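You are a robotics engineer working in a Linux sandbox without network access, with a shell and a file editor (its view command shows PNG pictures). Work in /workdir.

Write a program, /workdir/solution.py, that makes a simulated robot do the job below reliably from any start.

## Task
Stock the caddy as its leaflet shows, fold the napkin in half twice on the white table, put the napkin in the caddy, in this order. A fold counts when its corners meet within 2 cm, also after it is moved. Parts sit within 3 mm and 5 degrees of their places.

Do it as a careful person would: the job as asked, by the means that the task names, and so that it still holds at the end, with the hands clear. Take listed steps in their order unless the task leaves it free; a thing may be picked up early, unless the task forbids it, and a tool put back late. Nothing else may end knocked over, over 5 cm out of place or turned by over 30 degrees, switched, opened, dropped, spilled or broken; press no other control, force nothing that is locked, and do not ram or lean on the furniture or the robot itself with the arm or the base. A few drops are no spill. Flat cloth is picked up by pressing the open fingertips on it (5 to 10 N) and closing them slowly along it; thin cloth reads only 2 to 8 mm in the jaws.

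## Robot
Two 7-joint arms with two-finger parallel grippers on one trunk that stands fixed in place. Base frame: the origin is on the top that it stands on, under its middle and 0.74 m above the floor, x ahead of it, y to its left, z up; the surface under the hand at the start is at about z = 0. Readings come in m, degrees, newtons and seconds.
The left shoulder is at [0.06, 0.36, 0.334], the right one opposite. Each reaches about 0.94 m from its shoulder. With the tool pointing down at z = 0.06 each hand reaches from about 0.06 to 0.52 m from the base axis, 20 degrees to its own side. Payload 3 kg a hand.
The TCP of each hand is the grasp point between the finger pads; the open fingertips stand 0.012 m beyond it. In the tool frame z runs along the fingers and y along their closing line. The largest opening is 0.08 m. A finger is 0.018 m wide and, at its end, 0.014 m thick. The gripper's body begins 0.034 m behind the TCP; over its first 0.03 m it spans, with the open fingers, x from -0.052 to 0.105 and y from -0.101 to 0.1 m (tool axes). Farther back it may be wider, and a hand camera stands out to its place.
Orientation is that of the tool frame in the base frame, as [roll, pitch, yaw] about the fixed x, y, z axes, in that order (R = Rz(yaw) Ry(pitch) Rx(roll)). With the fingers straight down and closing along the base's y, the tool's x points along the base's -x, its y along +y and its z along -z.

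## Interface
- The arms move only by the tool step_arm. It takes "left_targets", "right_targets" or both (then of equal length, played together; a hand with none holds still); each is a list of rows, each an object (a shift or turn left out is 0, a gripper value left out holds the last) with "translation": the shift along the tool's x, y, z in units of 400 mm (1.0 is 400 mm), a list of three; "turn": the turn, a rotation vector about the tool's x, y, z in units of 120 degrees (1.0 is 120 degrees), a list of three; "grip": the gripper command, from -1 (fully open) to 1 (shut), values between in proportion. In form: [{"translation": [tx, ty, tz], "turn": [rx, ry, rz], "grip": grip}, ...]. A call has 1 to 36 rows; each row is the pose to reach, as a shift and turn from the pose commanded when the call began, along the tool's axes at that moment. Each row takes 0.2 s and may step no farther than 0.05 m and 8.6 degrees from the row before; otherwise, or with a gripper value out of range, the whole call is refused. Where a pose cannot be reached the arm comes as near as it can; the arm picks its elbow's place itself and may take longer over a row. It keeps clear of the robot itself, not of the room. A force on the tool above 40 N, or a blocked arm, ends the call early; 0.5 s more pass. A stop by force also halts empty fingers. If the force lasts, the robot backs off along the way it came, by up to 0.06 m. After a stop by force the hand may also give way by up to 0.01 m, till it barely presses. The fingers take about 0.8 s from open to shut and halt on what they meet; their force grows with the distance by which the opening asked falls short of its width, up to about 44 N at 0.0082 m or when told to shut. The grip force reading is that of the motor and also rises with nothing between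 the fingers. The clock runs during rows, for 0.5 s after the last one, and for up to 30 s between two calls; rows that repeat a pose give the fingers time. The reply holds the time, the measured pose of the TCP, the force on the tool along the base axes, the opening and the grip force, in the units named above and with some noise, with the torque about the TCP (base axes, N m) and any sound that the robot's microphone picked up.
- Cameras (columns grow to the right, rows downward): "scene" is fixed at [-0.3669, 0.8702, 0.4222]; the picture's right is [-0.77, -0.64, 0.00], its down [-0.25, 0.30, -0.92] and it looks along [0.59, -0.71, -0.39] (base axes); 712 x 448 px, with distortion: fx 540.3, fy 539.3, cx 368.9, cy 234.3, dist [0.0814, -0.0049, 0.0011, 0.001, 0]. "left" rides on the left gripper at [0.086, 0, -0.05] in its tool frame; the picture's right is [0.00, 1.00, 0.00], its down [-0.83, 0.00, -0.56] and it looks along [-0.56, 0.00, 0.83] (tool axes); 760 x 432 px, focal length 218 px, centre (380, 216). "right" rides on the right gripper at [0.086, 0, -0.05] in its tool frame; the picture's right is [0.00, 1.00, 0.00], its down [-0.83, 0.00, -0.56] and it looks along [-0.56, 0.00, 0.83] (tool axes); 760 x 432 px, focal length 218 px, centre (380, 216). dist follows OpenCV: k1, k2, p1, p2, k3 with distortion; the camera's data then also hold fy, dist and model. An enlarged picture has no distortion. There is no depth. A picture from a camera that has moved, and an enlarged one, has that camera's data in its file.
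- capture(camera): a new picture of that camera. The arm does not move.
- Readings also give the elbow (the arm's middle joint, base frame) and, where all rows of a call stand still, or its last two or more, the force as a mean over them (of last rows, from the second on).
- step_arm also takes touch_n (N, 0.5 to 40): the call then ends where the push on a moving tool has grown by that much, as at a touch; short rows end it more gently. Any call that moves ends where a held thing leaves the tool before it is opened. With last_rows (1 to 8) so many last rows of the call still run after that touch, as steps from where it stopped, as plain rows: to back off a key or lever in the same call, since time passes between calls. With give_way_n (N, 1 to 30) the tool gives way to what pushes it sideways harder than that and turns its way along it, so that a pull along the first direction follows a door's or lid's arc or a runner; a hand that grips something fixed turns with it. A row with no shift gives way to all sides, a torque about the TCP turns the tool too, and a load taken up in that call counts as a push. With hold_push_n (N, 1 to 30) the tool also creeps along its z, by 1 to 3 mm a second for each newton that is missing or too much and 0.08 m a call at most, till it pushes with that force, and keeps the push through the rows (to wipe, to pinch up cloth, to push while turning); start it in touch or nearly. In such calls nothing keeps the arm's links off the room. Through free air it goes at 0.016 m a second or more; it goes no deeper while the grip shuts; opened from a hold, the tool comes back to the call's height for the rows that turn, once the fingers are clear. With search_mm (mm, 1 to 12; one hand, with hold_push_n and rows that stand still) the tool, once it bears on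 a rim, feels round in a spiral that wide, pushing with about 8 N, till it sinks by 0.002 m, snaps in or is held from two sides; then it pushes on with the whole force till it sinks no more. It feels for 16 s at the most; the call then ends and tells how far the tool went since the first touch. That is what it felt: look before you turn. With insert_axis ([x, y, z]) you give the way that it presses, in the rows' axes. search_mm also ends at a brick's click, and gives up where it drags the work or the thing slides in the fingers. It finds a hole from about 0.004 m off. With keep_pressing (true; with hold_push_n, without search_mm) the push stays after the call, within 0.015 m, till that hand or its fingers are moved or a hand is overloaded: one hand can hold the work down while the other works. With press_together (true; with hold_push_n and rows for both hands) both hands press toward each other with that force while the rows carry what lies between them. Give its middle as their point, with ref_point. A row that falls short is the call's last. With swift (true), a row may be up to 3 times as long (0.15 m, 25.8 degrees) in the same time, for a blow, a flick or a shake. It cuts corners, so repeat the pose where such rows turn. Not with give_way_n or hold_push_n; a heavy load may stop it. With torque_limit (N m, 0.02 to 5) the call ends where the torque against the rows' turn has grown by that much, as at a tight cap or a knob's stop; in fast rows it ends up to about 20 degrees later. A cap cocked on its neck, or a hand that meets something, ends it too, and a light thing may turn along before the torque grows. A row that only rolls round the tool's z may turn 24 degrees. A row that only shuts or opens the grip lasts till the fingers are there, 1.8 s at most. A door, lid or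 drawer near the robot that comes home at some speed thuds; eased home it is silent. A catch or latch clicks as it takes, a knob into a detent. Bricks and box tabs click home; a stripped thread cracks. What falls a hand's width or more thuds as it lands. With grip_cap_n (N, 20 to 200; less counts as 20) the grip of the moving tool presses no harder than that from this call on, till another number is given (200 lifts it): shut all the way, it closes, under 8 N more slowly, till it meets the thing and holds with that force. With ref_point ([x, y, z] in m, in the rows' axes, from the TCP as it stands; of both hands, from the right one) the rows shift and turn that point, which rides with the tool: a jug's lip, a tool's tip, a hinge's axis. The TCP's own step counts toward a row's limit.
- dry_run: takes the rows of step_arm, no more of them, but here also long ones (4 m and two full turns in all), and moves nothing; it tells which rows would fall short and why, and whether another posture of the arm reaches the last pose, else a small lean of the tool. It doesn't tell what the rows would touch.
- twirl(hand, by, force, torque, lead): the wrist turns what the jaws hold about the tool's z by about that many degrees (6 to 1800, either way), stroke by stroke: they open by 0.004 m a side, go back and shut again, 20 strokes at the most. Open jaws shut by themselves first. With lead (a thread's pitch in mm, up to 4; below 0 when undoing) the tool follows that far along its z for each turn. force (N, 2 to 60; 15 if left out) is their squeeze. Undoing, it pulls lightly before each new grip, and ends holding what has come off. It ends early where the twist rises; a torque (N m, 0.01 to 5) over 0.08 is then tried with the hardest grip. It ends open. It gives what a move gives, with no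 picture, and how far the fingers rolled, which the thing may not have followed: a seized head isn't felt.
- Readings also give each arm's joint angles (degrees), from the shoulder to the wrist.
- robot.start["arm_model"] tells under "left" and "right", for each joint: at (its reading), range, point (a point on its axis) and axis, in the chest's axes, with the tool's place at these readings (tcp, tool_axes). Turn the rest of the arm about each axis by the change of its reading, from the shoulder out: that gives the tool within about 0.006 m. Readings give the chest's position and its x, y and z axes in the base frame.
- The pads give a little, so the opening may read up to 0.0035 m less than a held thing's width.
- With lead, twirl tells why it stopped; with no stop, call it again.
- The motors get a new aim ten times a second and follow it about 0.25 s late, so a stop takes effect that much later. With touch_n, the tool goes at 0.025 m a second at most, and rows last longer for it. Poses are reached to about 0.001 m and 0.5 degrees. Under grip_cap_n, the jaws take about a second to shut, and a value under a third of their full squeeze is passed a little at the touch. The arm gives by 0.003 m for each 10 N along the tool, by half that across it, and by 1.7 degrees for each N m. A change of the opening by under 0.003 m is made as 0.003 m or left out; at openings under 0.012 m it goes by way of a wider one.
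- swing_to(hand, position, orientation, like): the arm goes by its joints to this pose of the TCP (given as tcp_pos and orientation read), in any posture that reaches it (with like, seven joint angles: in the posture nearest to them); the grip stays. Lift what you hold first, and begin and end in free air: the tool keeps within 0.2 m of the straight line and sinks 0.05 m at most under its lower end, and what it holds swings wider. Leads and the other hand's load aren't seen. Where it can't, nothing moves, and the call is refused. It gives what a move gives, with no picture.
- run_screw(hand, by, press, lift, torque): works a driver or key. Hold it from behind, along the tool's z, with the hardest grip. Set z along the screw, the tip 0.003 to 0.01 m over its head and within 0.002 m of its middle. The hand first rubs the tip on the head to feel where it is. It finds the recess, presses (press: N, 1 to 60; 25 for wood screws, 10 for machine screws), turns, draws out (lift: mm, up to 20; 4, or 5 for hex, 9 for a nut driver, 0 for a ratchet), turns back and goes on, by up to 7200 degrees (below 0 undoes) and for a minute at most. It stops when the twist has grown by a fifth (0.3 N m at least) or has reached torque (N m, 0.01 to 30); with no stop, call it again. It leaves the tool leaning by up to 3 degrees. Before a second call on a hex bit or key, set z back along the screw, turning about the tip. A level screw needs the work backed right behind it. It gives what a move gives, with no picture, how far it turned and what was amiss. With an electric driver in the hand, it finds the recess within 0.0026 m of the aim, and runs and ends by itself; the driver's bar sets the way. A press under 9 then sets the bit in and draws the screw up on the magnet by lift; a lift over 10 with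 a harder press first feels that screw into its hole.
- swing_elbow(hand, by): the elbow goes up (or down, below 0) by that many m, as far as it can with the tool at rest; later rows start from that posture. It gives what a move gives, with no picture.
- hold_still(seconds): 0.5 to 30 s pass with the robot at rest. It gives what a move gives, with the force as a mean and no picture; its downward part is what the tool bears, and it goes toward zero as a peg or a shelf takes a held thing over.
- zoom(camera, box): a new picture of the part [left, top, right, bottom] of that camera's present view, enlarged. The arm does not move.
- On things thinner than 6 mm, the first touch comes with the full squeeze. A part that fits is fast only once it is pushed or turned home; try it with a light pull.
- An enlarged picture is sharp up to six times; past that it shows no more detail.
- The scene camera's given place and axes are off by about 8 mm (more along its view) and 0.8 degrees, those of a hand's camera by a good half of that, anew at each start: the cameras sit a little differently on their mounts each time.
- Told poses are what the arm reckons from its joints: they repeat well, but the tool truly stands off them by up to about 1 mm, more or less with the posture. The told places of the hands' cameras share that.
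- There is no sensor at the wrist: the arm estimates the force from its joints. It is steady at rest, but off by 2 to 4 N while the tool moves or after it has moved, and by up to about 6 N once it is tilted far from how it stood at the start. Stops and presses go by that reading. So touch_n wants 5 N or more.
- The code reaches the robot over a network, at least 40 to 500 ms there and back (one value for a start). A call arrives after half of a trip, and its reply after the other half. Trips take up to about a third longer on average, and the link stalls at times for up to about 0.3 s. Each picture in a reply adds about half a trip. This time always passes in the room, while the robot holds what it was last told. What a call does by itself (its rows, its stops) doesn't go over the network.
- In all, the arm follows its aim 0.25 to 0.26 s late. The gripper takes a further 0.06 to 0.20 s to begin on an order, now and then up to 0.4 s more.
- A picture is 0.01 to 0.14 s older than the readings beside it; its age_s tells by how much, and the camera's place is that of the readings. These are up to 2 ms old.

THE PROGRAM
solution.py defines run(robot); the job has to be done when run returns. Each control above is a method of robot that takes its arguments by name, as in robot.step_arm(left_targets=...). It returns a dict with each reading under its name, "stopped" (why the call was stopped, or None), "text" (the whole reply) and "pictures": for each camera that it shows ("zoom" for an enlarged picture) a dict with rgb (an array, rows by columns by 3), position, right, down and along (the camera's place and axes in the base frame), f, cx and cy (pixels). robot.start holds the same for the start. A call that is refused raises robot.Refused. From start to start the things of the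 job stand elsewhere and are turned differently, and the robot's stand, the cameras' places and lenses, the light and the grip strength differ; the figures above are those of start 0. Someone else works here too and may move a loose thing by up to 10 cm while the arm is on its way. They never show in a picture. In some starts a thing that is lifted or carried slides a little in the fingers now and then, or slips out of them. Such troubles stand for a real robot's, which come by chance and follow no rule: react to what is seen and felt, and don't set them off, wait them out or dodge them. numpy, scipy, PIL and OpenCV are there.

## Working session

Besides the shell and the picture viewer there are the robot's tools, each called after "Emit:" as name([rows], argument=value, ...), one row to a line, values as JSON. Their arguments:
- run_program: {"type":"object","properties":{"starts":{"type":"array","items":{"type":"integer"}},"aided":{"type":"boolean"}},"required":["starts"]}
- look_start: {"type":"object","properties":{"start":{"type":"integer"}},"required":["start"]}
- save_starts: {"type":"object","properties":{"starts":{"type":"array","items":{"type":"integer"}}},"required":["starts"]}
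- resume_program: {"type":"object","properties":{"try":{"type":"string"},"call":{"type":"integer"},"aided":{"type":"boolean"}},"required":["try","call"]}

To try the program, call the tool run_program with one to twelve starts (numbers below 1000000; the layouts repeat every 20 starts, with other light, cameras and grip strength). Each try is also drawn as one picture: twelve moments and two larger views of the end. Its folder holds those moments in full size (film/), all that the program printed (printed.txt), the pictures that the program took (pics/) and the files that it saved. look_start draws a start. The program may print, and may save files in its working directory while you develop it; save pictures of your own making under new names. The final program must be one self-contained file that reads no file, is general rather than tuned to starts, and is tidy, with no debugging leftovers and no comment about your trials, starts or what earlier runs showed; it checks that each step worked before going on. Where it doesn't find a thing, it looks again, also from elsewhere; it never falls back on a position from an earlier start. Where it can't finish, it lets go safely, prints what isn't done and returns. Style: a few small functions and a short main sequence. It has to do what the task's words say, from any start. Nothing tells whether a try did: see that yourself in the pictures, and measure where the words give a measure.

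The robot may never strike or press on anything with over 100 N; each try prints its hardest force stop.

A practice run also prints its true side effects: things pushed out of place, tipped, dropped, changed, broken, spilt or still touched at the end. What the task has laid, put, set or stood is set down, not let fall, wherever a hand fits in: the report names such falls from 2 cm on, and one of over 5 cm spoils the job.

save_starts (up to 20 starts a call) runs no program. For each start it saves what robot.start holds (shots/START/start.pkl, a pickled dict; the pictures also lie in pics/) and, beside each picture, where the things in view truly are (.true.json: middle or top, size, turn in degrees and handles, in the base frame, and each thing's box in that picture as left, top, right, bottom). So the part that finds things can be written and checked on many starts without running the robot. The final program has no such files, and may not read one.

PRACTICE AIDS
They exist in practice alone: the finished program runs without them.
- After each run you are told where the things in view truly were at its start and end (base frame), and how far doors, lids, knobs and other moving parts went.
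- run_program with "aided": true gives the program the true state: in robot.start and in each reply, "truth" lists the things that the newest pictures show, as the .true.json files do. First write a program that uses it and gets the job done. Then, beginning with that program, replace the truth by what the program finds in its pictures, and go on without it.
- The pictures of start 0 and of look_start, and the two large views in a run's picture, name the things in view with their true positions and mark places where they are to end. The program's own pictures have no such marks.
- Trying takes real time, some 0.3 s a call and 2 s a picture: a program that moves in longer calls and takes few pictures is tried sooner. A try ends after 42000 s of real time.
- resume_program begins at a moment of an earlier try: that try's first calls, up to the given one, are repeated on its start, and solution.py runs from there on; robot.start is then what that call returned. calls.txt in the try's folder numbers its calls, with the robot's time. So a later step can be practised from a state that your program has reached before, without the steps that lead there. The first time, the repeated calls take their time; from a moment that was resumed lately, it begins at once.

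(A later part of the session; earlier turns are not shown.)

```bash
cd /workdir && ls && wc -l src/* && cat src/60_cloth.py
```

```text
__pycache__
an.py
build.sh
chk.py
cones.py
cs.sh
dry.py
e.py
ev.sh
exp
fv.py
jl.py
k1.py
k2.py
k3.py
k4.py
kin.py
leaf.py
lg.py
lg2.py
mont.py
names.py
nb.py
off.py
oh.py
oor.py
p.sh
pics
pr.sh
ps.py
pv.py
raw.py
rs.sh
runs
sh.sh
shots
show.py
slips.py
solution.py
sq.py
src
src_bak_ctx11
src_bak_ctx14
src_bak_ctx15
src_bak_ctx16
src_bak_ctx17
src_bak_ctx18
src_bak_ctx19
st.py
start0
strain.py
sub.py
t1.py
t16.py
t17.py
t18.py
t19.py
t2.py
t20.py
t21.py
t22.py
t23.py
t24.py
t25.py
t26.py
t27.py
t3.py
tools_truth.py
u1.py
u2.py
u3.py
u4.py
u5.py
v1.py
v2.py
var.sh
view
viz.py
  235 src/10_motion.py
   79 src/20_sight.py
   53 src/30_parts.py
  110 src/35_partsight.py
  230 src/40_stock.py
   83 src/50_clothsight.py
  487 src/60_cloth.py
 1277 total


# ---------------------------------------------------------------- handling the napkin

# The part of the table that both hands reach, the heading along which they draw the cloth side by side,
# and the bounds that they keep to while they work on it.
BENCH, AHEAD = np.array([0.38, -0.135]), 40
BOUNDS = np.float32([(0.12, -0.2), (0.3, -0.4), (0.78, -0.4), (0.78, -0.06), (0.54, -0.045), (0.54, 0.165), (0.12, 0.165)])
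BENCH_AXES = towards(np.array([AHEAD, AHEAD + 90]))
ASIDE = {"left": Pose(0.33, 0.14, 0.25, -45), "right": Pose(0.5, -0.5, 0.24, 0)}
OVERVIEW = Pose(0.51, -0.21, 0.29, 0, 30)
TURNTABLE, STRIP_MIDDLE, STRIP_BEARING = np.array([0.36, -0.175]), np.array([0.42, -0.165]), 135
ANCHOR, LAUNCH, LAUNCH_BEARING = np.array([0.18, -0.04]), np.array([0.385, -0.01]), 80
# The right hand's way over the rim and into the tray's far corner, from the tray's middle and in the caddy's axes.
TOW = [Pose(0.025, 0.24, 0.03, 82, 10, 10), Pose(0.016, 0.17, 0.05, 82, 10, 10), Pose(0.003, 0.04, 0.05, 78, 15, 10),
       Pose(-0.02, -0.06, 0.04, 62, 20, 10), Pose(-0.07, -0.074, 0.028, 52, 20, 5)]
SKIM, PLEAT, HANG, TAB = 0.019, 0.049, 0.145, 0.043
STRIP, SQUARE = ((0.14, 0.182), (0.29, 0.36), 0.03), ((0.13, 0.2), (0.13, 0.2), 0.03)
OPEN_HAND = hand_points(WIDEST)


def bench(ahead, left):
    return BENCH + (ahead, left) @ BENCH_AXES


def see_napkin(arms):
    arms.swing("right", OVERVIEW)
    return Napkin(Chart(look(arms, BENCH, 0.28, 0), BENCH, 0.3, 0.002))


def see_tray(arms, caddy):
    """The napkin in or near the tray. The row of holes is left out of the picture, since the sauce is red too."""
    arms.move("right", Pose(*caddy.spot((0.06, 0.02)), 0.25, 0, 30))
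    middle = caddy.spot(TRAY_MIDDLE)
    chart = Chart(look(arms, middle, 0.2, TRAY_FLOOR), middle, 0.2, TRAY_FLOOR + 0.004, 0.002)
    return Napkin(chart, caddy.beyond(chart.grid, np.array([0.16, 0.34]), (0.172, 0)) > 0, 0.18)


def eased(arms, hand, grasp):
    """Near its own shoulder an arm cannot press lightly, so the wrist is tipped away from it as far as needed."""
    outward = grasp.spot - arms.links[hand].shoulder
    tilt = 280 * max(0.445 - length(outward), 0) / np.cos(np.radians(grasp.yaw - heading(outward)))
    return grasp._replace(tilt=tilt)


def clear_of_left(arms, grasp):
    """Whether the right hand and forearm would keep off the left hand."""
    left, forearm = arms.pose("left"), np.linspace(arms.links["right"].shoulder, grasp.spot)
    hands = [pose.place + pose.turn.apply(OPEN_HAND) for pose in (left, grasp)]
    return cdist(*hands).min() > 0.06 and length(forearm - left.spot).min() > 0.115


def workable(arms, hand, grasp):
    """Whether the hand has room for a pinch, at a spot where none has just failed."""
    links, alone = arms.links[hand], arms.gap("left") > 0.03
    spots = (grasp.place + grasp.turn.apply(OPEN_HAND))[:, :2]
    return (-14 < grasp.tilt < 37 and length(grasp.spot - links.shoulder) < 0.76
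            and abs(wrapped(grasp.yaw - links.middle_yaw(grasp.spot))) < (155 if alone else 120)
            and all(length(grasp.spot - spot) > 0.05 for spot in arms.failed_spots[-4:])
            and all(cv2.pointPolygonTest(BOUNDS, spot, False) > 0 for spot in spots)
            and (alone or clear_of_left(arms, grasp)))


def first_workable(arms, hand, napkin, grasps):
    grasps = (eased(arms, hand, grasp) for grasp in grasps if napkin.bears(grasp))
    return next((grasp for grasp in grasps if workable(arms, hand, grasp)), None)


def check_hold(arms, hands):
    if not all(0.0011 < arms.gap(hand) < 0.02 for hand in hands):
        raise Trouble("the napkin is not between the fingers")


def shut(arms, hands, rise, thickest):
    """Eases off the table and shuts the jaws. Where the cloth halts them early, they bite again."""
    gap = max(map(arms.gap, hands))
    arms.grip(hands, [gap, gap, gap / 2, 0], rises=rise)
    for wider in (0.004, 0.004, 0.008):
        loose = [hand for hand in hands if arms.now[hand + "_grasp_force"] < 13 or arms.gap(hand) > thickest]
        if loose:
            print('   reshut',[(h,arms.gap(h),arms.now[h+'_grasp_force']) for h in loose]) #DEBUG
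            arms.grip(loose, [max(map(arms.gap, loose)) + wider])
            arms.grip(loose, [0])
    print('   pinch',*[(h,vu(arms.pose(h).spot),round(arms.pose(h).yaw),round(arms.pose(h).tilt),arms.gap(h),round(arms.now[h+'_grasp_force'])) for h in hands],round(arms.now['time_s'])) #DEBUG
    check_hold(arms, hands)


def straddle(step, gap):
    """The lean that puts the right fingertip so much lower than the left one."""
    return np.degrees(step / (gap + 0.014))


def stroke(arms, hands, widths, pinning=(0.0, 0.0), step=0.0):
    """Works the jaws through the widths with the fingertips pressed on the cloth. The pinning finger stays put."""
    gaps = np.r_[[widths[0]] * 4, np.linspace(*widths, int(np.ptp(widths) / 0.0036) + 2)]
    shifts, leans = np.outer(gaps[0] - gaps, pinning) / 2, straddle(step, gaps) - straddle(step, gaps[0])
    down = arms.pose([*hands][-1]).turn.inv().apply(-UP).tolist()
    stopped = arms.grip(hands, gaps, shifts, 0.0, leans, hold_push_n=8, insert_axis=down)["stopped"]
    if stopped and "left the tool" not in stopped:
        raise Trouble(f"a pinch ended early: {stopped}")
    return stopped


def skimming(grasp):
    """The pose in which the fingertips pass just over cloth that lies at the grasp's height."""
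    return grasp.shifted(up=SKIM + abs(grasp.tilt) / 10000)


def gather(arms, grasps, wide, thickest=0.006, **options):
    """Pushes up a pleat and takes hold of it."""
    arms.travel({hand: [skimming(grasp)] for hand, grasp in grasps.items()})
    for _ in range(3):
        stopped = stroke(arms, grasps, (wide, 0.013), **options)
        wide = max(map(arms.gap, grasps))
        if wide < 0.022:
            break
    shut(arms, grasps, 0.0015 if stopped else 0.004, thickest)


def hover(arms, grasps, gap):
    if None in grasps.values():
        raise Trouble("the napkin cannot be handled where it lies")
    for hand, grasp in grasps.items():
        arms.swing(hand, grasp.height(0.13))
    arms.travel({hand: [grasp.height(0.045)] for hand, grasp in grasps.items()}, gap=gap)


def pinch(arms, grasps):
    arms.failed_spots += [grasp.spot for grasp in grasps.values() if grasp]
    hover(arms, grasps, PLEAT)
    gather(arms, grasps, PLEAT)
    arms.failed_spots.clear()


def trail(arms, ends, bearing, steps, **options):
    """Moves the cloth along the bearing by steps that are given as distances behind and above the ends."""
    arms.travel({hand: [end.shifted(-back * towards(bearing), up) for back, up in steps]
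                 for hand, end in ends.items()}, **options)
    check_hold(arms, ends)


def lay_halves(arms, ends, bearing, hang=HANG):
    """Lays down cloth that hangs in two halves. A calm, shallow landing keeps their hems from tucking under."""
    trail(arms, ends, bearing, [(hang + 0.09, hang + 0.03)], speed=0.14, ease=3)
    landing = [(hang + 0.08, hang + 0.01), (hang - 0.03, hang - 0.03), (0.02, 0.012), (0, 0)]
    trail(arms, ends, bearing, landing, speed=0.11, ease=3)
    cz(arms,'landed') #DEBUG
    lay_over(arms, SIDE, bearing, 0.05)


def span(arms):
    return length(arms.pose("left").place - arms.pose("right").place)


def abreast(arms, middle, z, bearing, apart):
    """Where both hands get when they move as one, to face the bearing on either side of a spot."""
    turn = wrapped(bearing + 90 - heading(arms.pose("left").spot - arms.pose("right").spot))
    return {hand: Pose(*(middle + side * apart / 2 * towards(bearing + 90)), z, arms.pose(hand).yaw + turn)
            for hand, side in SIDE.items()}


def lift(arms, middle, z, bearing, apart):
    """Raises both hands. They keep their distance while they turn to face the bearing."""
    left, right = map(arms.pose, SIDE)
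    facing = wrapped(heading(left.spot - right.spot) - 90, bearing)
    halfway = abreast(arms, (left.spot + right.spot) / 4 + middle / 2, z / 2 + 0.04, (facing + bearing) / 2, apart)
    arms.travel({hand: [arms.pose(hand).shifted(up=0.06), halfway[hand], pose]
                 for hand, pose in abreast(arms, middle, z, bearing, apart).items()}, speed=0.16, ease=3)
    check_hold(arms, SIDE)


def lay_taut(arms, z, releasing, shaking=True):
    """Pulls the cloth taut between the hands, swings its lower edge out and draws it towards the robot."""
    aloft = bench(0.085, -0.01), 0.35, AHEAD
    lift(arms, *aloft, np.clip(0.225, span(arms) - 0.015, span(arms)))
    arms.travel({hand: [pose] for hand, pose in abreast(arms, *aloft, 0.44).items()}, speed=0.02, touch_n=7)
    print('   taut %.3f'%span(arms),[round(float(arms.now[h+'_ft_force'][:2]@BENCH_AXES[1])) for h in SIDE]) #DEBUG
    apart = span(arms) - 0.007
    if shaking:
        arms.travel({hand: [pose] + [pose.shifted(up=0.06), pose.shifted(up=-0.06)] * 4 + [pose] * 5
                     for hand, pose in abreast(arms, *aloft, apart - 0.008).items()}, speed=0.7, swift=True)
    slant = np.interp(apart, (0.305, 0.335), (0, 1))
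    bearing, hang = AHEAD + 18 * slant, 0.265 - 0.05 * slant
    end = bench(0.11 * slant - 0.115, -0.167 - 0.075 * slant) + apart / 2 * towards(bearing + 90)
    landing = [(hang, hang + 0.04), (hang - 0.04, hang - 0.025), (0.02, 0.012), (0, 0)]
    trail(arms, abreast(arms, end, max(z, 0.022 + 0.03 * slant), bearing, apart), bearing + 180, landing, speed=0.18)
    lay_over(arms, releasing, bearing + 180, 0.035)
    let_go(arms, releasing)


def lay_over(arms, hands, bearing, sweep):
    """The jaws open, and the rear finger tips the standing pleat over ahead."""
    shifts = np.outer([0.005, 0.015, 0.025, (0.015 + sweep) / 2, sweep], towards(bearing))
    arms.grip(hands, [0.02, 0.04, 0.04, 0.04, 0.04], shifts, [0, 0, 0.002, 0.008, 0.02])


def let_go(arms, hands):
    """Sets down what the hands hold and raises them."""
    holding = [hand for hand in hands if arms.gap(hand) < 0.03]
    astray = {hand: arms.pose(hand) for hand in holding if max(arms.pose(hand)[1:3]) > 0.08}
    with suppress(Trouble):
        arms.travel({hand: [pose._replace(y=min(pose.y, 0.05), z=0.06)] for hand, pose in astray.items()}, speed=0.12)
    if holding:
        arms.grip(holding, [0.04], rises=0.004)
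    low = {hand: arms.pose(hand) for hand in hands if arms.pose(hand).z < 0.12}
    outward = np.clip(max([0, *((BENCH - pose.spot) @ BENCH_AXES[0] - 0.05 for pose in low.values())]), 0, 0.08)
    arms.travel({hand: [pose.height(0.05)] for hand, pose in low.items() if pose.z < 0.04})
    with suppress(Trouble):
        arms.travel({hand: [pose.shifted(up=0.04), pose.shifted(outward * BENCH_AXES[0]).height(0.15)]
                     for hand, pose in low.items()}, gap=WIDEST)


def stand_back(arms):
    """Frees both hands and takes the left one out of the picture."""
    let_go(arms, SIDE)
    way = ASIDE["left"].spot - arms.pose("left").spot
    with suppress(Trouble):
        if span(arms) < 0.2:
            arms.move("left", arms.pose("left").shifted(0.45 * way, 0.03))
    if length(arms.pose("left").place - ASIDE["left"].place) > 0.01:
        arms.swing("left", ASIDE["left"])


def edge_grasps(hand, edges, score, turns=(0, 180)):
    """Pinches that close along the outline, the best first."""
    return [Pose(*(edge.spot + 0.015 * towards(edge.inward)), 0,
                 (edge.inward if hand == "left" else wrapped(edge.inward, 60, 180)) + turn)
            for edge in sorted(edges, key=score, reverse=True) for turn in turns]


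def draw_out(arms, heaped):
    """Trails the cloth over the table from the left hand. A heap first hangs, so that its lowest corner comes last."""
    yaw = AHEAD - 90
    route = [arms.pose("left").height(0.07)]
    if heaped:
        far = Pose(*bench(0.01, -0.165), 0.475, yaw).leaning(AHEAD + 90, 25)
        arms.move("left", route.pop().height(0.13), far.shifted(0.015 * BENCH_AXES[1]))
        arms.move("left", far, speed=0.01)
    route += [Pose(*bench(0.115, 0.22), 0.09, yaw), Pose(*bench(0.135, 0.27), 0.08, yaw - 20)]
    arms.move("left", *route, speed=0.14)
    check_hold(arms, ["left"])


def corner_grasps(hand, napkin, tips):
    """Pinches along the hems next to each of the corners in turn."""
    edges = napkin.edges()
    return [grasp for tip in tips for grasp in edge_grasps(
        hand, [edge for edge in edges if 0.028 < length(edge.spot - tip.spot) < 0.065],
        lambda edge: edge.merit - 4 * length(edge.spot - tip.spot))]


def first_hold(arms, napkin):
    """A corner for the left hand, the leftmost one if the cloth lies open, or else an outlying piece of hem."""
    pull = BENCH_AXES[1] * (0 if napkin.heaped else 3)
    tips = sorted((tip for tip in napkin.tips() if tip.merit > 0.2), key=lambda tip: -tip.merit - tip.spot @ pull)
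    across = [Pose(*(tip.spot + depth * towards(tip.inward)), 0, tip.inward + turn)
              for tip, depth, turn in product(tips, (0.04, 0.052), (0, 180)) if napkin.area < 0.3 * CLOTH ** 2]
    hems = edge_grasps("left", napkin.edges(), lambda edge: edge.merit + 2 * length(edge.spot - napkin.middle))
    return first_workable(arms, "left", napkin, across + corner_grasps("left", napkin, tips) + hems)


def second_hold(arms, napkin):
    """A piece of hem by a corner next to the held one. Near the opposite corner, the halves would hang together."""
    held = arms.pose("left").spot
    farthest = min(length(napkin.outline - held).max() - 0.07, CLOTH)
    corners = [tip.spot for tip in napkin.tips() if tip.merit > 0.3 and 0.22 < length(tip.spot - held) < farthest]

    def score(edge):
        away = length(edge.spot - held)
        by_corner = any(length(edge.spot - corner) < 0.06 for corner in corners)
        return edge.merit + 0.3 * by_corner - 5 * max(away - farthest, 0.24 - away, 0)

    edges = [edge for edge in napkin.edges() if length(edge.spot - held) > 0.215]
    return first_workable(arms, "right", napkin, edge_grasps("right", edges, score, [0]))


def take_second_hold(arms):
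    """The right hand tries another hem if it gets nothing or more than one ply."""
    grasp = second_hold(arms, see_napkin(arms))
    with suppress(Trouble):
        pinch(arms, {"right": grasp})
        if arms.gap("right") < 0.0025:
            return
        arms.failed_spots.append(grasp.spot)
    let_go(arms, ["right"])
    pinch(arms, {"right": second_hold(arms, see_napkin(arms))})


def next_corner(arms, napkin):
    """A pinch at the corner where the hem from the left hand's corner ends, if that lies bare."""
    held = arms.pose("left").spot
    tips = [tip for tip in sorted(napkin.tips(), key=lambda tip: -heading(tip.spot - held))
            if tip.merit > 0.05 and 0.18 < length(tip.spot - held) < 0.325 and heading(tip.spot - held) > -35]
    return first_workable(arms, "right", napkin, corner_grasps("right", napkin, tips))


def shake_out(arms, napkin):
    """The left hand keeps a corner. Laid out with any piece of hem, the cloth bares the next corner for the right."""
    arms.swing("right", ASIDE["right"])
    pinch(arms, {"left": first_hold(arms, napkin)})
    draw_out(arms, napkin.heaped)
    arms.failed_spots.append(arms.pose("left").spot)
    take_second_hold(arms)
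    lay_taut(arms, 0.05, ["right"])
    arms.move("left", Pose(*ANCHOR, 0.05, -10), speed=0.1)
    pinch(arms, {"right": next_corner(arms, see_napkin(arms))})
    lay_taut(arms, 0.022, SIDE)


def slide(arms, start, end, turn):
    """The left hand presses on the napkin at one spot and slides it to another, turning it on the way."""
    grasp = Pose(*start, 0, -60 - turn / 2)
    arms.swing("right", ASIDE["right"])
    hover(arms, {"left": grasp}, 0.07)
    arms.move("left", skimming(grasp))
    arms.grip(["left"], [0.07] * 5, hold_push_n=8)
    pivot = Pose(*TURNTABLE, arms.pose("left").z, grasp.yaw)
    turned = pivot._replace(yaw=grasp.yaw + turn)
    arms.move("left", pivot, turned, turned.shifted(end - TURNTABLE), speed=0.05, hold_push_n=8)
    print('   slid',vu(start),vu(end),round(turn)) #DEBUG


def hem_holds(arms, napkin):
    """A pinch for each hand near the ends of a long hem that faces away from the robot, or None."""
    for right, left in napkin.sides():
        bearing, long = heading(left - right), length(left - right)
        if napkin.heaped or not 0.24 < long < 0.36 or abs(wrapped(bearing - AHEAD - 80)) > 40:
            continue
        merit = np.mean([napkin.weave(spot, bearing) for spot in napkin.nearest(np.linspace(right, left, 7)[1:-1])])
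        grasps = {}
        for hand, end in (("right", right), ("left", left)):
            spots = napkin.nearest(end - SIDE[hand] * np.arange(0.016, 0.08, 0.004)[:, None] * towards(bearing))
            grasps[hand] = first_workable(arms, hand, napkin, [
                Pose(*(spot + 0.034 * towards(bearing + 90)), 0, bearing - 180) for spot in spots])
        print('   hem',vu(right),vu(left),int(1000*long),round(bearing-130),'%.2f'%merit,[bool(g) for g in grasps.values()]) #DEBUG
        if (merit > 0.25 and all(grasps.values())
                and length(grasps["left"].spot - grasps["right"].spot) > max(0.205, long - 0.08)):
            return grasps
    return None


def shape(napkin, ahead, across, stray, bearing=AHEAD):
    """The napkin's corners, if it lies as a rectangle with its sides in those ranges, else None."""
    corners = napkin.frame(bearing)
    sides, (least, most) = length(np.roll(corners, -1, 0) - corners), np.transpose([ahead, across] * 2)
    strays = [*length(napkin.nearest(corners) - corners),
              *(abs(cv2.pointPolygonTest(np.float32(corners), spot, True)) for spot in napkin.outline)]
    if (sides>least-0.05).all(): print('   shape',np.round(1000*sides).astype(int).tolist(),np.round(1000*np.array(strays[:4])).astype(int).tolist(),round(1000*max(strays[4:])),'dg',round(1000*float(np.diff(length(corners[:2]-corners[2:]))[0]))) #DEBUG
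    return corners if np.all((least < sides) & (sides < most)) and max(strays) < stray else None


def lying(arms, *shaped):
    """Stands back and gives the napkin and its corners, provided that it has that shape."""
    stand_back(arms)
    napkin = see_napkin(arms)
    corners = shape(napkin, *shaped)
    if corners is None:
        raise Trouble("the napkin does not lie straight")
    return napkin, corners


def spread(arms):
    """Shakes the napkin out, then smooths it by its far hem till it lies square. Gives its corners."""
    smoothed = 0
    for _ in range(12):
        stand_back(arms)
        napkin = see_napkin(arms)
        corners = shape(napkin, (0.278, 0.335), (0.316, 0.342), 0.008 + 0.002 * smoothed)
        if smoothed >= 2 and corners is not None:
            return corners
        grasps = hem_holds(arms, napkin) if smoothed < 5 else None
        if not grasps and not first_hold(arms, napkin):
            break
        with suppress(Trouble):
            if grasps:
                pinch(arms, grasps)
                lay_taut(arms, 0.022, SIDE, shaking=False)
            else:
                smoothed = 0
                shake_out(arms, napkin)
            smoothed += 1
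    raise Trouble("the napkin would not lie open")


def crosswise(corners):
    return heading(corners[2:].sum(0) - corners[:2].sum(0))


def fold_first(arms, corners):
    """Lifted by the middles of two opposite hems, the napkin hangs in halves and is laid down so."""
    grasps = {}
    for hand, near, far in (("right", *corners[:2]), ("left", *corners[:1:-1])):
        along, left = towards(heading(far - near) + np.array([0, 90]))
        grasp = Pose(*(far - CLOTH / 2 * along - SIDE[hand] * 0.014 * left), 0, heading(-left))
        grasps[hand] = eased(arms, hand, grasp)
    pinch(arms, grasps)
    apart = span(arms) + 0.003
    lift(arms, bench(0.03, -0.025), HANG + 0.05, AHEAD, apart)
    shot(arms,'hang1') #DEBUG
    lay_halves(arms, abreast(arms, bench(-0.072, -0.022), 0.022, AHEAD, apart), AHEAD + 180)


def place_strip(arms, napkin, corners):
    """The inner ply creeps out in the second fold, so the end where it falls short goes to the right.

    Tells whether that has turned the first crease away from the robot.
    """
    reverse = bool(napkin.overhang(corners[1], crosswise(corners)) < 0)
    print('   overhang %.1f'%(napkin.overhang(corners[1], crosswise(corners))*29/6.283)) #DEBUG
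    slide(arms, corners.mean(0), STRIP_MIDDLE, wrapped(STRIP_BEARING - crosswise(corners)) - 180 * reverse)
    return reverse


def brush(arms, starts, way):
    """The fingertips pass close over the cloth, which pushes curls and rucks out over its edge."""
    arms.travel({hand: [arms.pose(hand).shifted(up=0.03), skimming(start).shifted(up=0.04), skimming(start)]
                 for hand, start in starts.items()}, gap=0.014)
    arms.travel({hand: [skimming(start).shifted(way)] for hand, start in starts.items()}, speed=0.08)
    cz(arms,'brushed') #DEBUG


def fold_second(arms, corners):
    """Both hands take the right end by its corners, turn it over, set it down low and brush it flat."""
    left, along = towards(crosswise(corners)), towards(heading(corners[1] - corners[0]))
    near = Pose(*(corners[0] + 0.022 * along + (TAB - 0.0285) * left), 0, crosswise(corners) - 90, 0, 2)
    grasps = {"right": near, "left": near.shifted(0.125 * along)._replace(tilt=33)}
    runs = {"right": corners[3] - corners[0], "left": corners[2] - corners[1]}
    for hand in grasps:
        arms.swing(hand, grasps[hand].shifted(0.035 * SIDE[hand] * along, 0.115))
    arms.travel({hand: [grasp.height(0.045)] for hand, grasp in grasps.items()}, gap=0.057)
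    gather(arms, grasps, 0.057, pinning=left)
    cz(arms,'pinched') #DEBUG
    arc = towards(np.arange(30, 181, 25)) * (-0.5, 1) + (0.5, 0)
    arms.travel({hand: [arms.pose(hand)._replace(z=0.025 + 0.005 * share + 0.1 * rise, lean=0)
                        .shifted(share * (run - 2 * TAB * left)).leaning(crosswise(corners), 16 * min(1, 1.2 * share))
                        for share, rise in arc] for hand, run in runs.items()}, speed=0.12)
    check_hold(arms, SIDE)
    cz(arms,'down') #DEBUG
    arms.grip(SIDE, [0.04])
    arms.travel({hand: [arms.pose(hand).shifted(0.06 * left, 0.006)] for hand in SIDE}, speed=0.1)
    cz(arms,'swept') #DEBUG
    for _ in range(2):
        brush(arms, {hand: grasps[hand].shifted(run - 0.115 * left, -0.0005) for hand, run in runs.items()}, 0.135 * left)
    arms.travel({hand: [grasps[hand].shifted(run).height(0.07), grasps[hand].shifted(0.9 * run).height(0.15)]
                 for hand, run in runs.items()}, gap=WIDEST)


def take_closed_corner(arms):
    """All plies are joined where the creases meet, so they follow a pull there without shifting on each other."""
    for depth in (0.031, 0.038, 0.034, 0.042):
        corners = lying(arms, *SQUARE)[1]
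        tip = corners[corners[:, 1].argmin()]
        inward = heading(corners.mean(0) - tip)
        grasps = {"right": eased(arms, "right", Pose(*(tip + depth * towards(inward)), 0, inward))}
        hover(arms, grasps, 0.052)
        with suppress(Trouble):
            return gather(arms, grasps, 0.052, 0.014)
    raise Trouble("the folded napkin could not be picked up")


def stow(arms, caddy):
    """Draws the folded napkin low over the caddy's rim into the tray."""
    take_closed_corner(arms)
    shot(arms,'pinch3'); report(arms,'pinch') #DEBUG
    route = [Pose(*caddy.spot(TRAY_MIDDLE + pose.spot), pose.z, caddy.angle + pose.yaw, *pose[4:]) for pose in TOW]
    arms.move("right", arms.pose("right").height(0.025), *route[:2], speed=0.07)
    check_hold(arms, ["right"])
    report(arms,'gate') #DEBUG
    arms.move("right", *route[2:], speed=0.07)
    report(arms,'in') #DEBUG
    arms.grip(["right"], [0.02, 0.04], rises=[0.001, 0.003])
    arms.move("right", arms.pose("right").shifted(up=0.05), Pose(*caddy.spot(), 0.2, 30, 20, 5))


def fetch(arms, caddy):
    """The right hand brings the napkin to the bench from in or near the caddy."""
    napkin, standing = see_tray(arms, caddy), {part: caddy.seat(part) for part in PARTS}
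    depths = ndimage.distance_transform_edt(napkin.mask)[napkin.mask]
    for spot, yaw in product(napkin.spots[np.argsort(-depths)[::25]], (0, -25)):
        grasp = eased(arms, "right", Pose(*spot, TRAY_FLOOR * (caddy.beyond(spot) < 0), yaw))
        if grasp.tilt < 36 and clearance(grasp.shifted(up=0.014), OPEN_HAND, caddy, standing) > 0.003:
            break
    else:
        raise Trouble("the napkin cannot be handled where it lies")
    arms.move("right", grasp.height(0.25), grasp.height(0.05), gap=PLEAT)
    gather(arms, {"right": grasp}, PLEAT)
    arms.move("right", grasp.height(0.33), Pose(*BENCH, 0.3, 0), Pose(*bench(0, 0.03), 0.05, 0), speed=0.14)
```

```bash
cd /workdir && cat src/50_clothsight.py
```

```text
# ---------------------------------------------------------------- seeing the napkin

CLOTH, CHECKS = 0.33, 0.029
Edge = namedtuple("Edge", "spot inward merit")


class Napkin:
    """The checked cloth as it lies in a chart. Its outline runs anticlockwise."""

    def __init__(self, chart, within=True, faintest=0.09):
        red, yellow, _ = np.moveaxis(chart.shades, 2, 0)
        self.chart, dye = chart, within * (red - 0.6 * np.maximum(yellow, 0))
        patches, count = ndimage.label(closed(opened(dye > faintest, 1), 10))
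        checks = ndimage.sum_labels(dye > 0.5, patches, np.arange(count + 1))
        if checks[1:].max(initial=0) < 1000:
            raise Trouble("the napkin is not in sight")
        self.mask = ndimage.binary_fill_holes(patches == 1 + checks[1:].argmax())
        self.outline = chart.outline(self.mask)
        self.spots, self.shade = chart.grid[self.mask], chart.logs[self.mask][:, 1]
        self.area, self.middle = len(self.spots) * chart.step ** 2, self.spots.mean(0)
        self.heaped = self.area < 0.53 * CLOTH ** 2

    def nearest(self, spots):
        return self.outline[length(self.outline - spots[..., None, :]).argmin(-1)]

    def weave(self, spot, bearing):
        """How clearly the checks near a spot run along and across the bearing, as they do along a hem."""
        near = length(self.spots - spot) < 0.045
        spots, shade = self.spots[near][::3], self.shade[near][::3]
        bearings = bearing + np.arange(-9, 10, 3)
        waves = [np.exp(2j * np.pi / CHECKS * spots @ towards(bearings + side).T) for side in (0, 90)]
        return np.abs((shade - shade.mean()) @ waves).min(0).max() / (len(shade) * shade.std())

    def tips(self):
        """The outline's sharp points. The merit is high at the cloth's own corners."""
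        around = towards(np.arange(0, 360, 5)) * np.array([0.02, 0.028, 0.036])[:, None, None]
        covered = self.chart.read(self.mask, self.outline[:, None, None] + around)
        angles = 360 * covered.mean((1, 2))
        tips = []
        for index in np.argsort(angles)[:np.sum(angles < 150)]:
            spot, inward = self.outline[index], heading(around[covered[index]].sum(0))
            if all(length(spot - tip.spot) > 0.03 for tip in tips):
                tips.append(Edge(spot, inward, self.weave(spot, inward + 45) - abs(angles[index] - 88) / 150))
        return tips

    def edges(self):
        """Spots all along the outline. The merit is high at hems and low at folds."""
        chords = np.roll(self.outline, -30, 0) - np.roll(self.outline, 30, 0)
        return [Edge(spot, heading(chord) + 90, self.weave(spot, heading(chord)))
                for spot, chord in zip(self.outline[::8], chords[::8])]

    def sides(self):
        """Both ends of each straight stretch of the outline, the longest first."""
        ends = cv2.approxPolyDP(np.float32(self.outline), 0.025, True)[:, 0].astype(float)
        return sorted(zip(ends, np.roll(ends, -1, 0)), key=lambda side: -length(side[1] - side[0]))

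    def overhang(self, corner, bearing):
        """Above zero where the checks show that a strip's upper ply sits askew, its hem shifted along the bearing."""
        along, inward = towards(bearing + np.array([0, 90])) @ (self.spots - corner).T
        waves = [(self.shade[band] - self.shade[band].mean())
                 @ np.exp(2j * np.pi / CHECKS * (along[band] - along[band].mean()))
                 for band in (np.abs(inward - 0.029) < 0.021, np.abs(inward - 0.12) < 0.021)]
        return np.angle(waves[0] / waves[1])

    def bears(self, grasp):
        """Whether both fingertips would stand on cloth."""
        pads = np.array(list(product((-0.007, 0.007), (-0.029, -0.02, 0.02, 0.029))))
        return self.chart.read(self.mask, grasp.spot + pads @ towards(grasp.yaw + np.array([0, 90]))).all()

    def frame(self, bearing):
        """The corners where four lines along its edges meet, anticlockwise from the near right one."""
        middle, size, angle = cv2.minAreaRect(np.float32(self.outline))
        shares = (self.outline - middle) @ towards(np.array([angle, angle + 90])).T / size
        sectors = angle + heading(shares.T)
        lines = []
        for outward in wrapped(angle, bearing, 90) + np.array([180, 270, 0, 90]):
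            edge = np.float32(1000 * self.outline[np.abs(wrapped(sectors - outward)) < 40])
            way, through = cv2.fitLine(edge, cv2.DIST_HUBER, 0, 0, 0).reshape(2, 2) / 1000
            lines.append(np.cross(at(through, 1), at(way, 0)))
        corners = np.cross(lines, np.roll(lines, -1, 0))
        return corners[:, :2] / corners[:, 2:]
```

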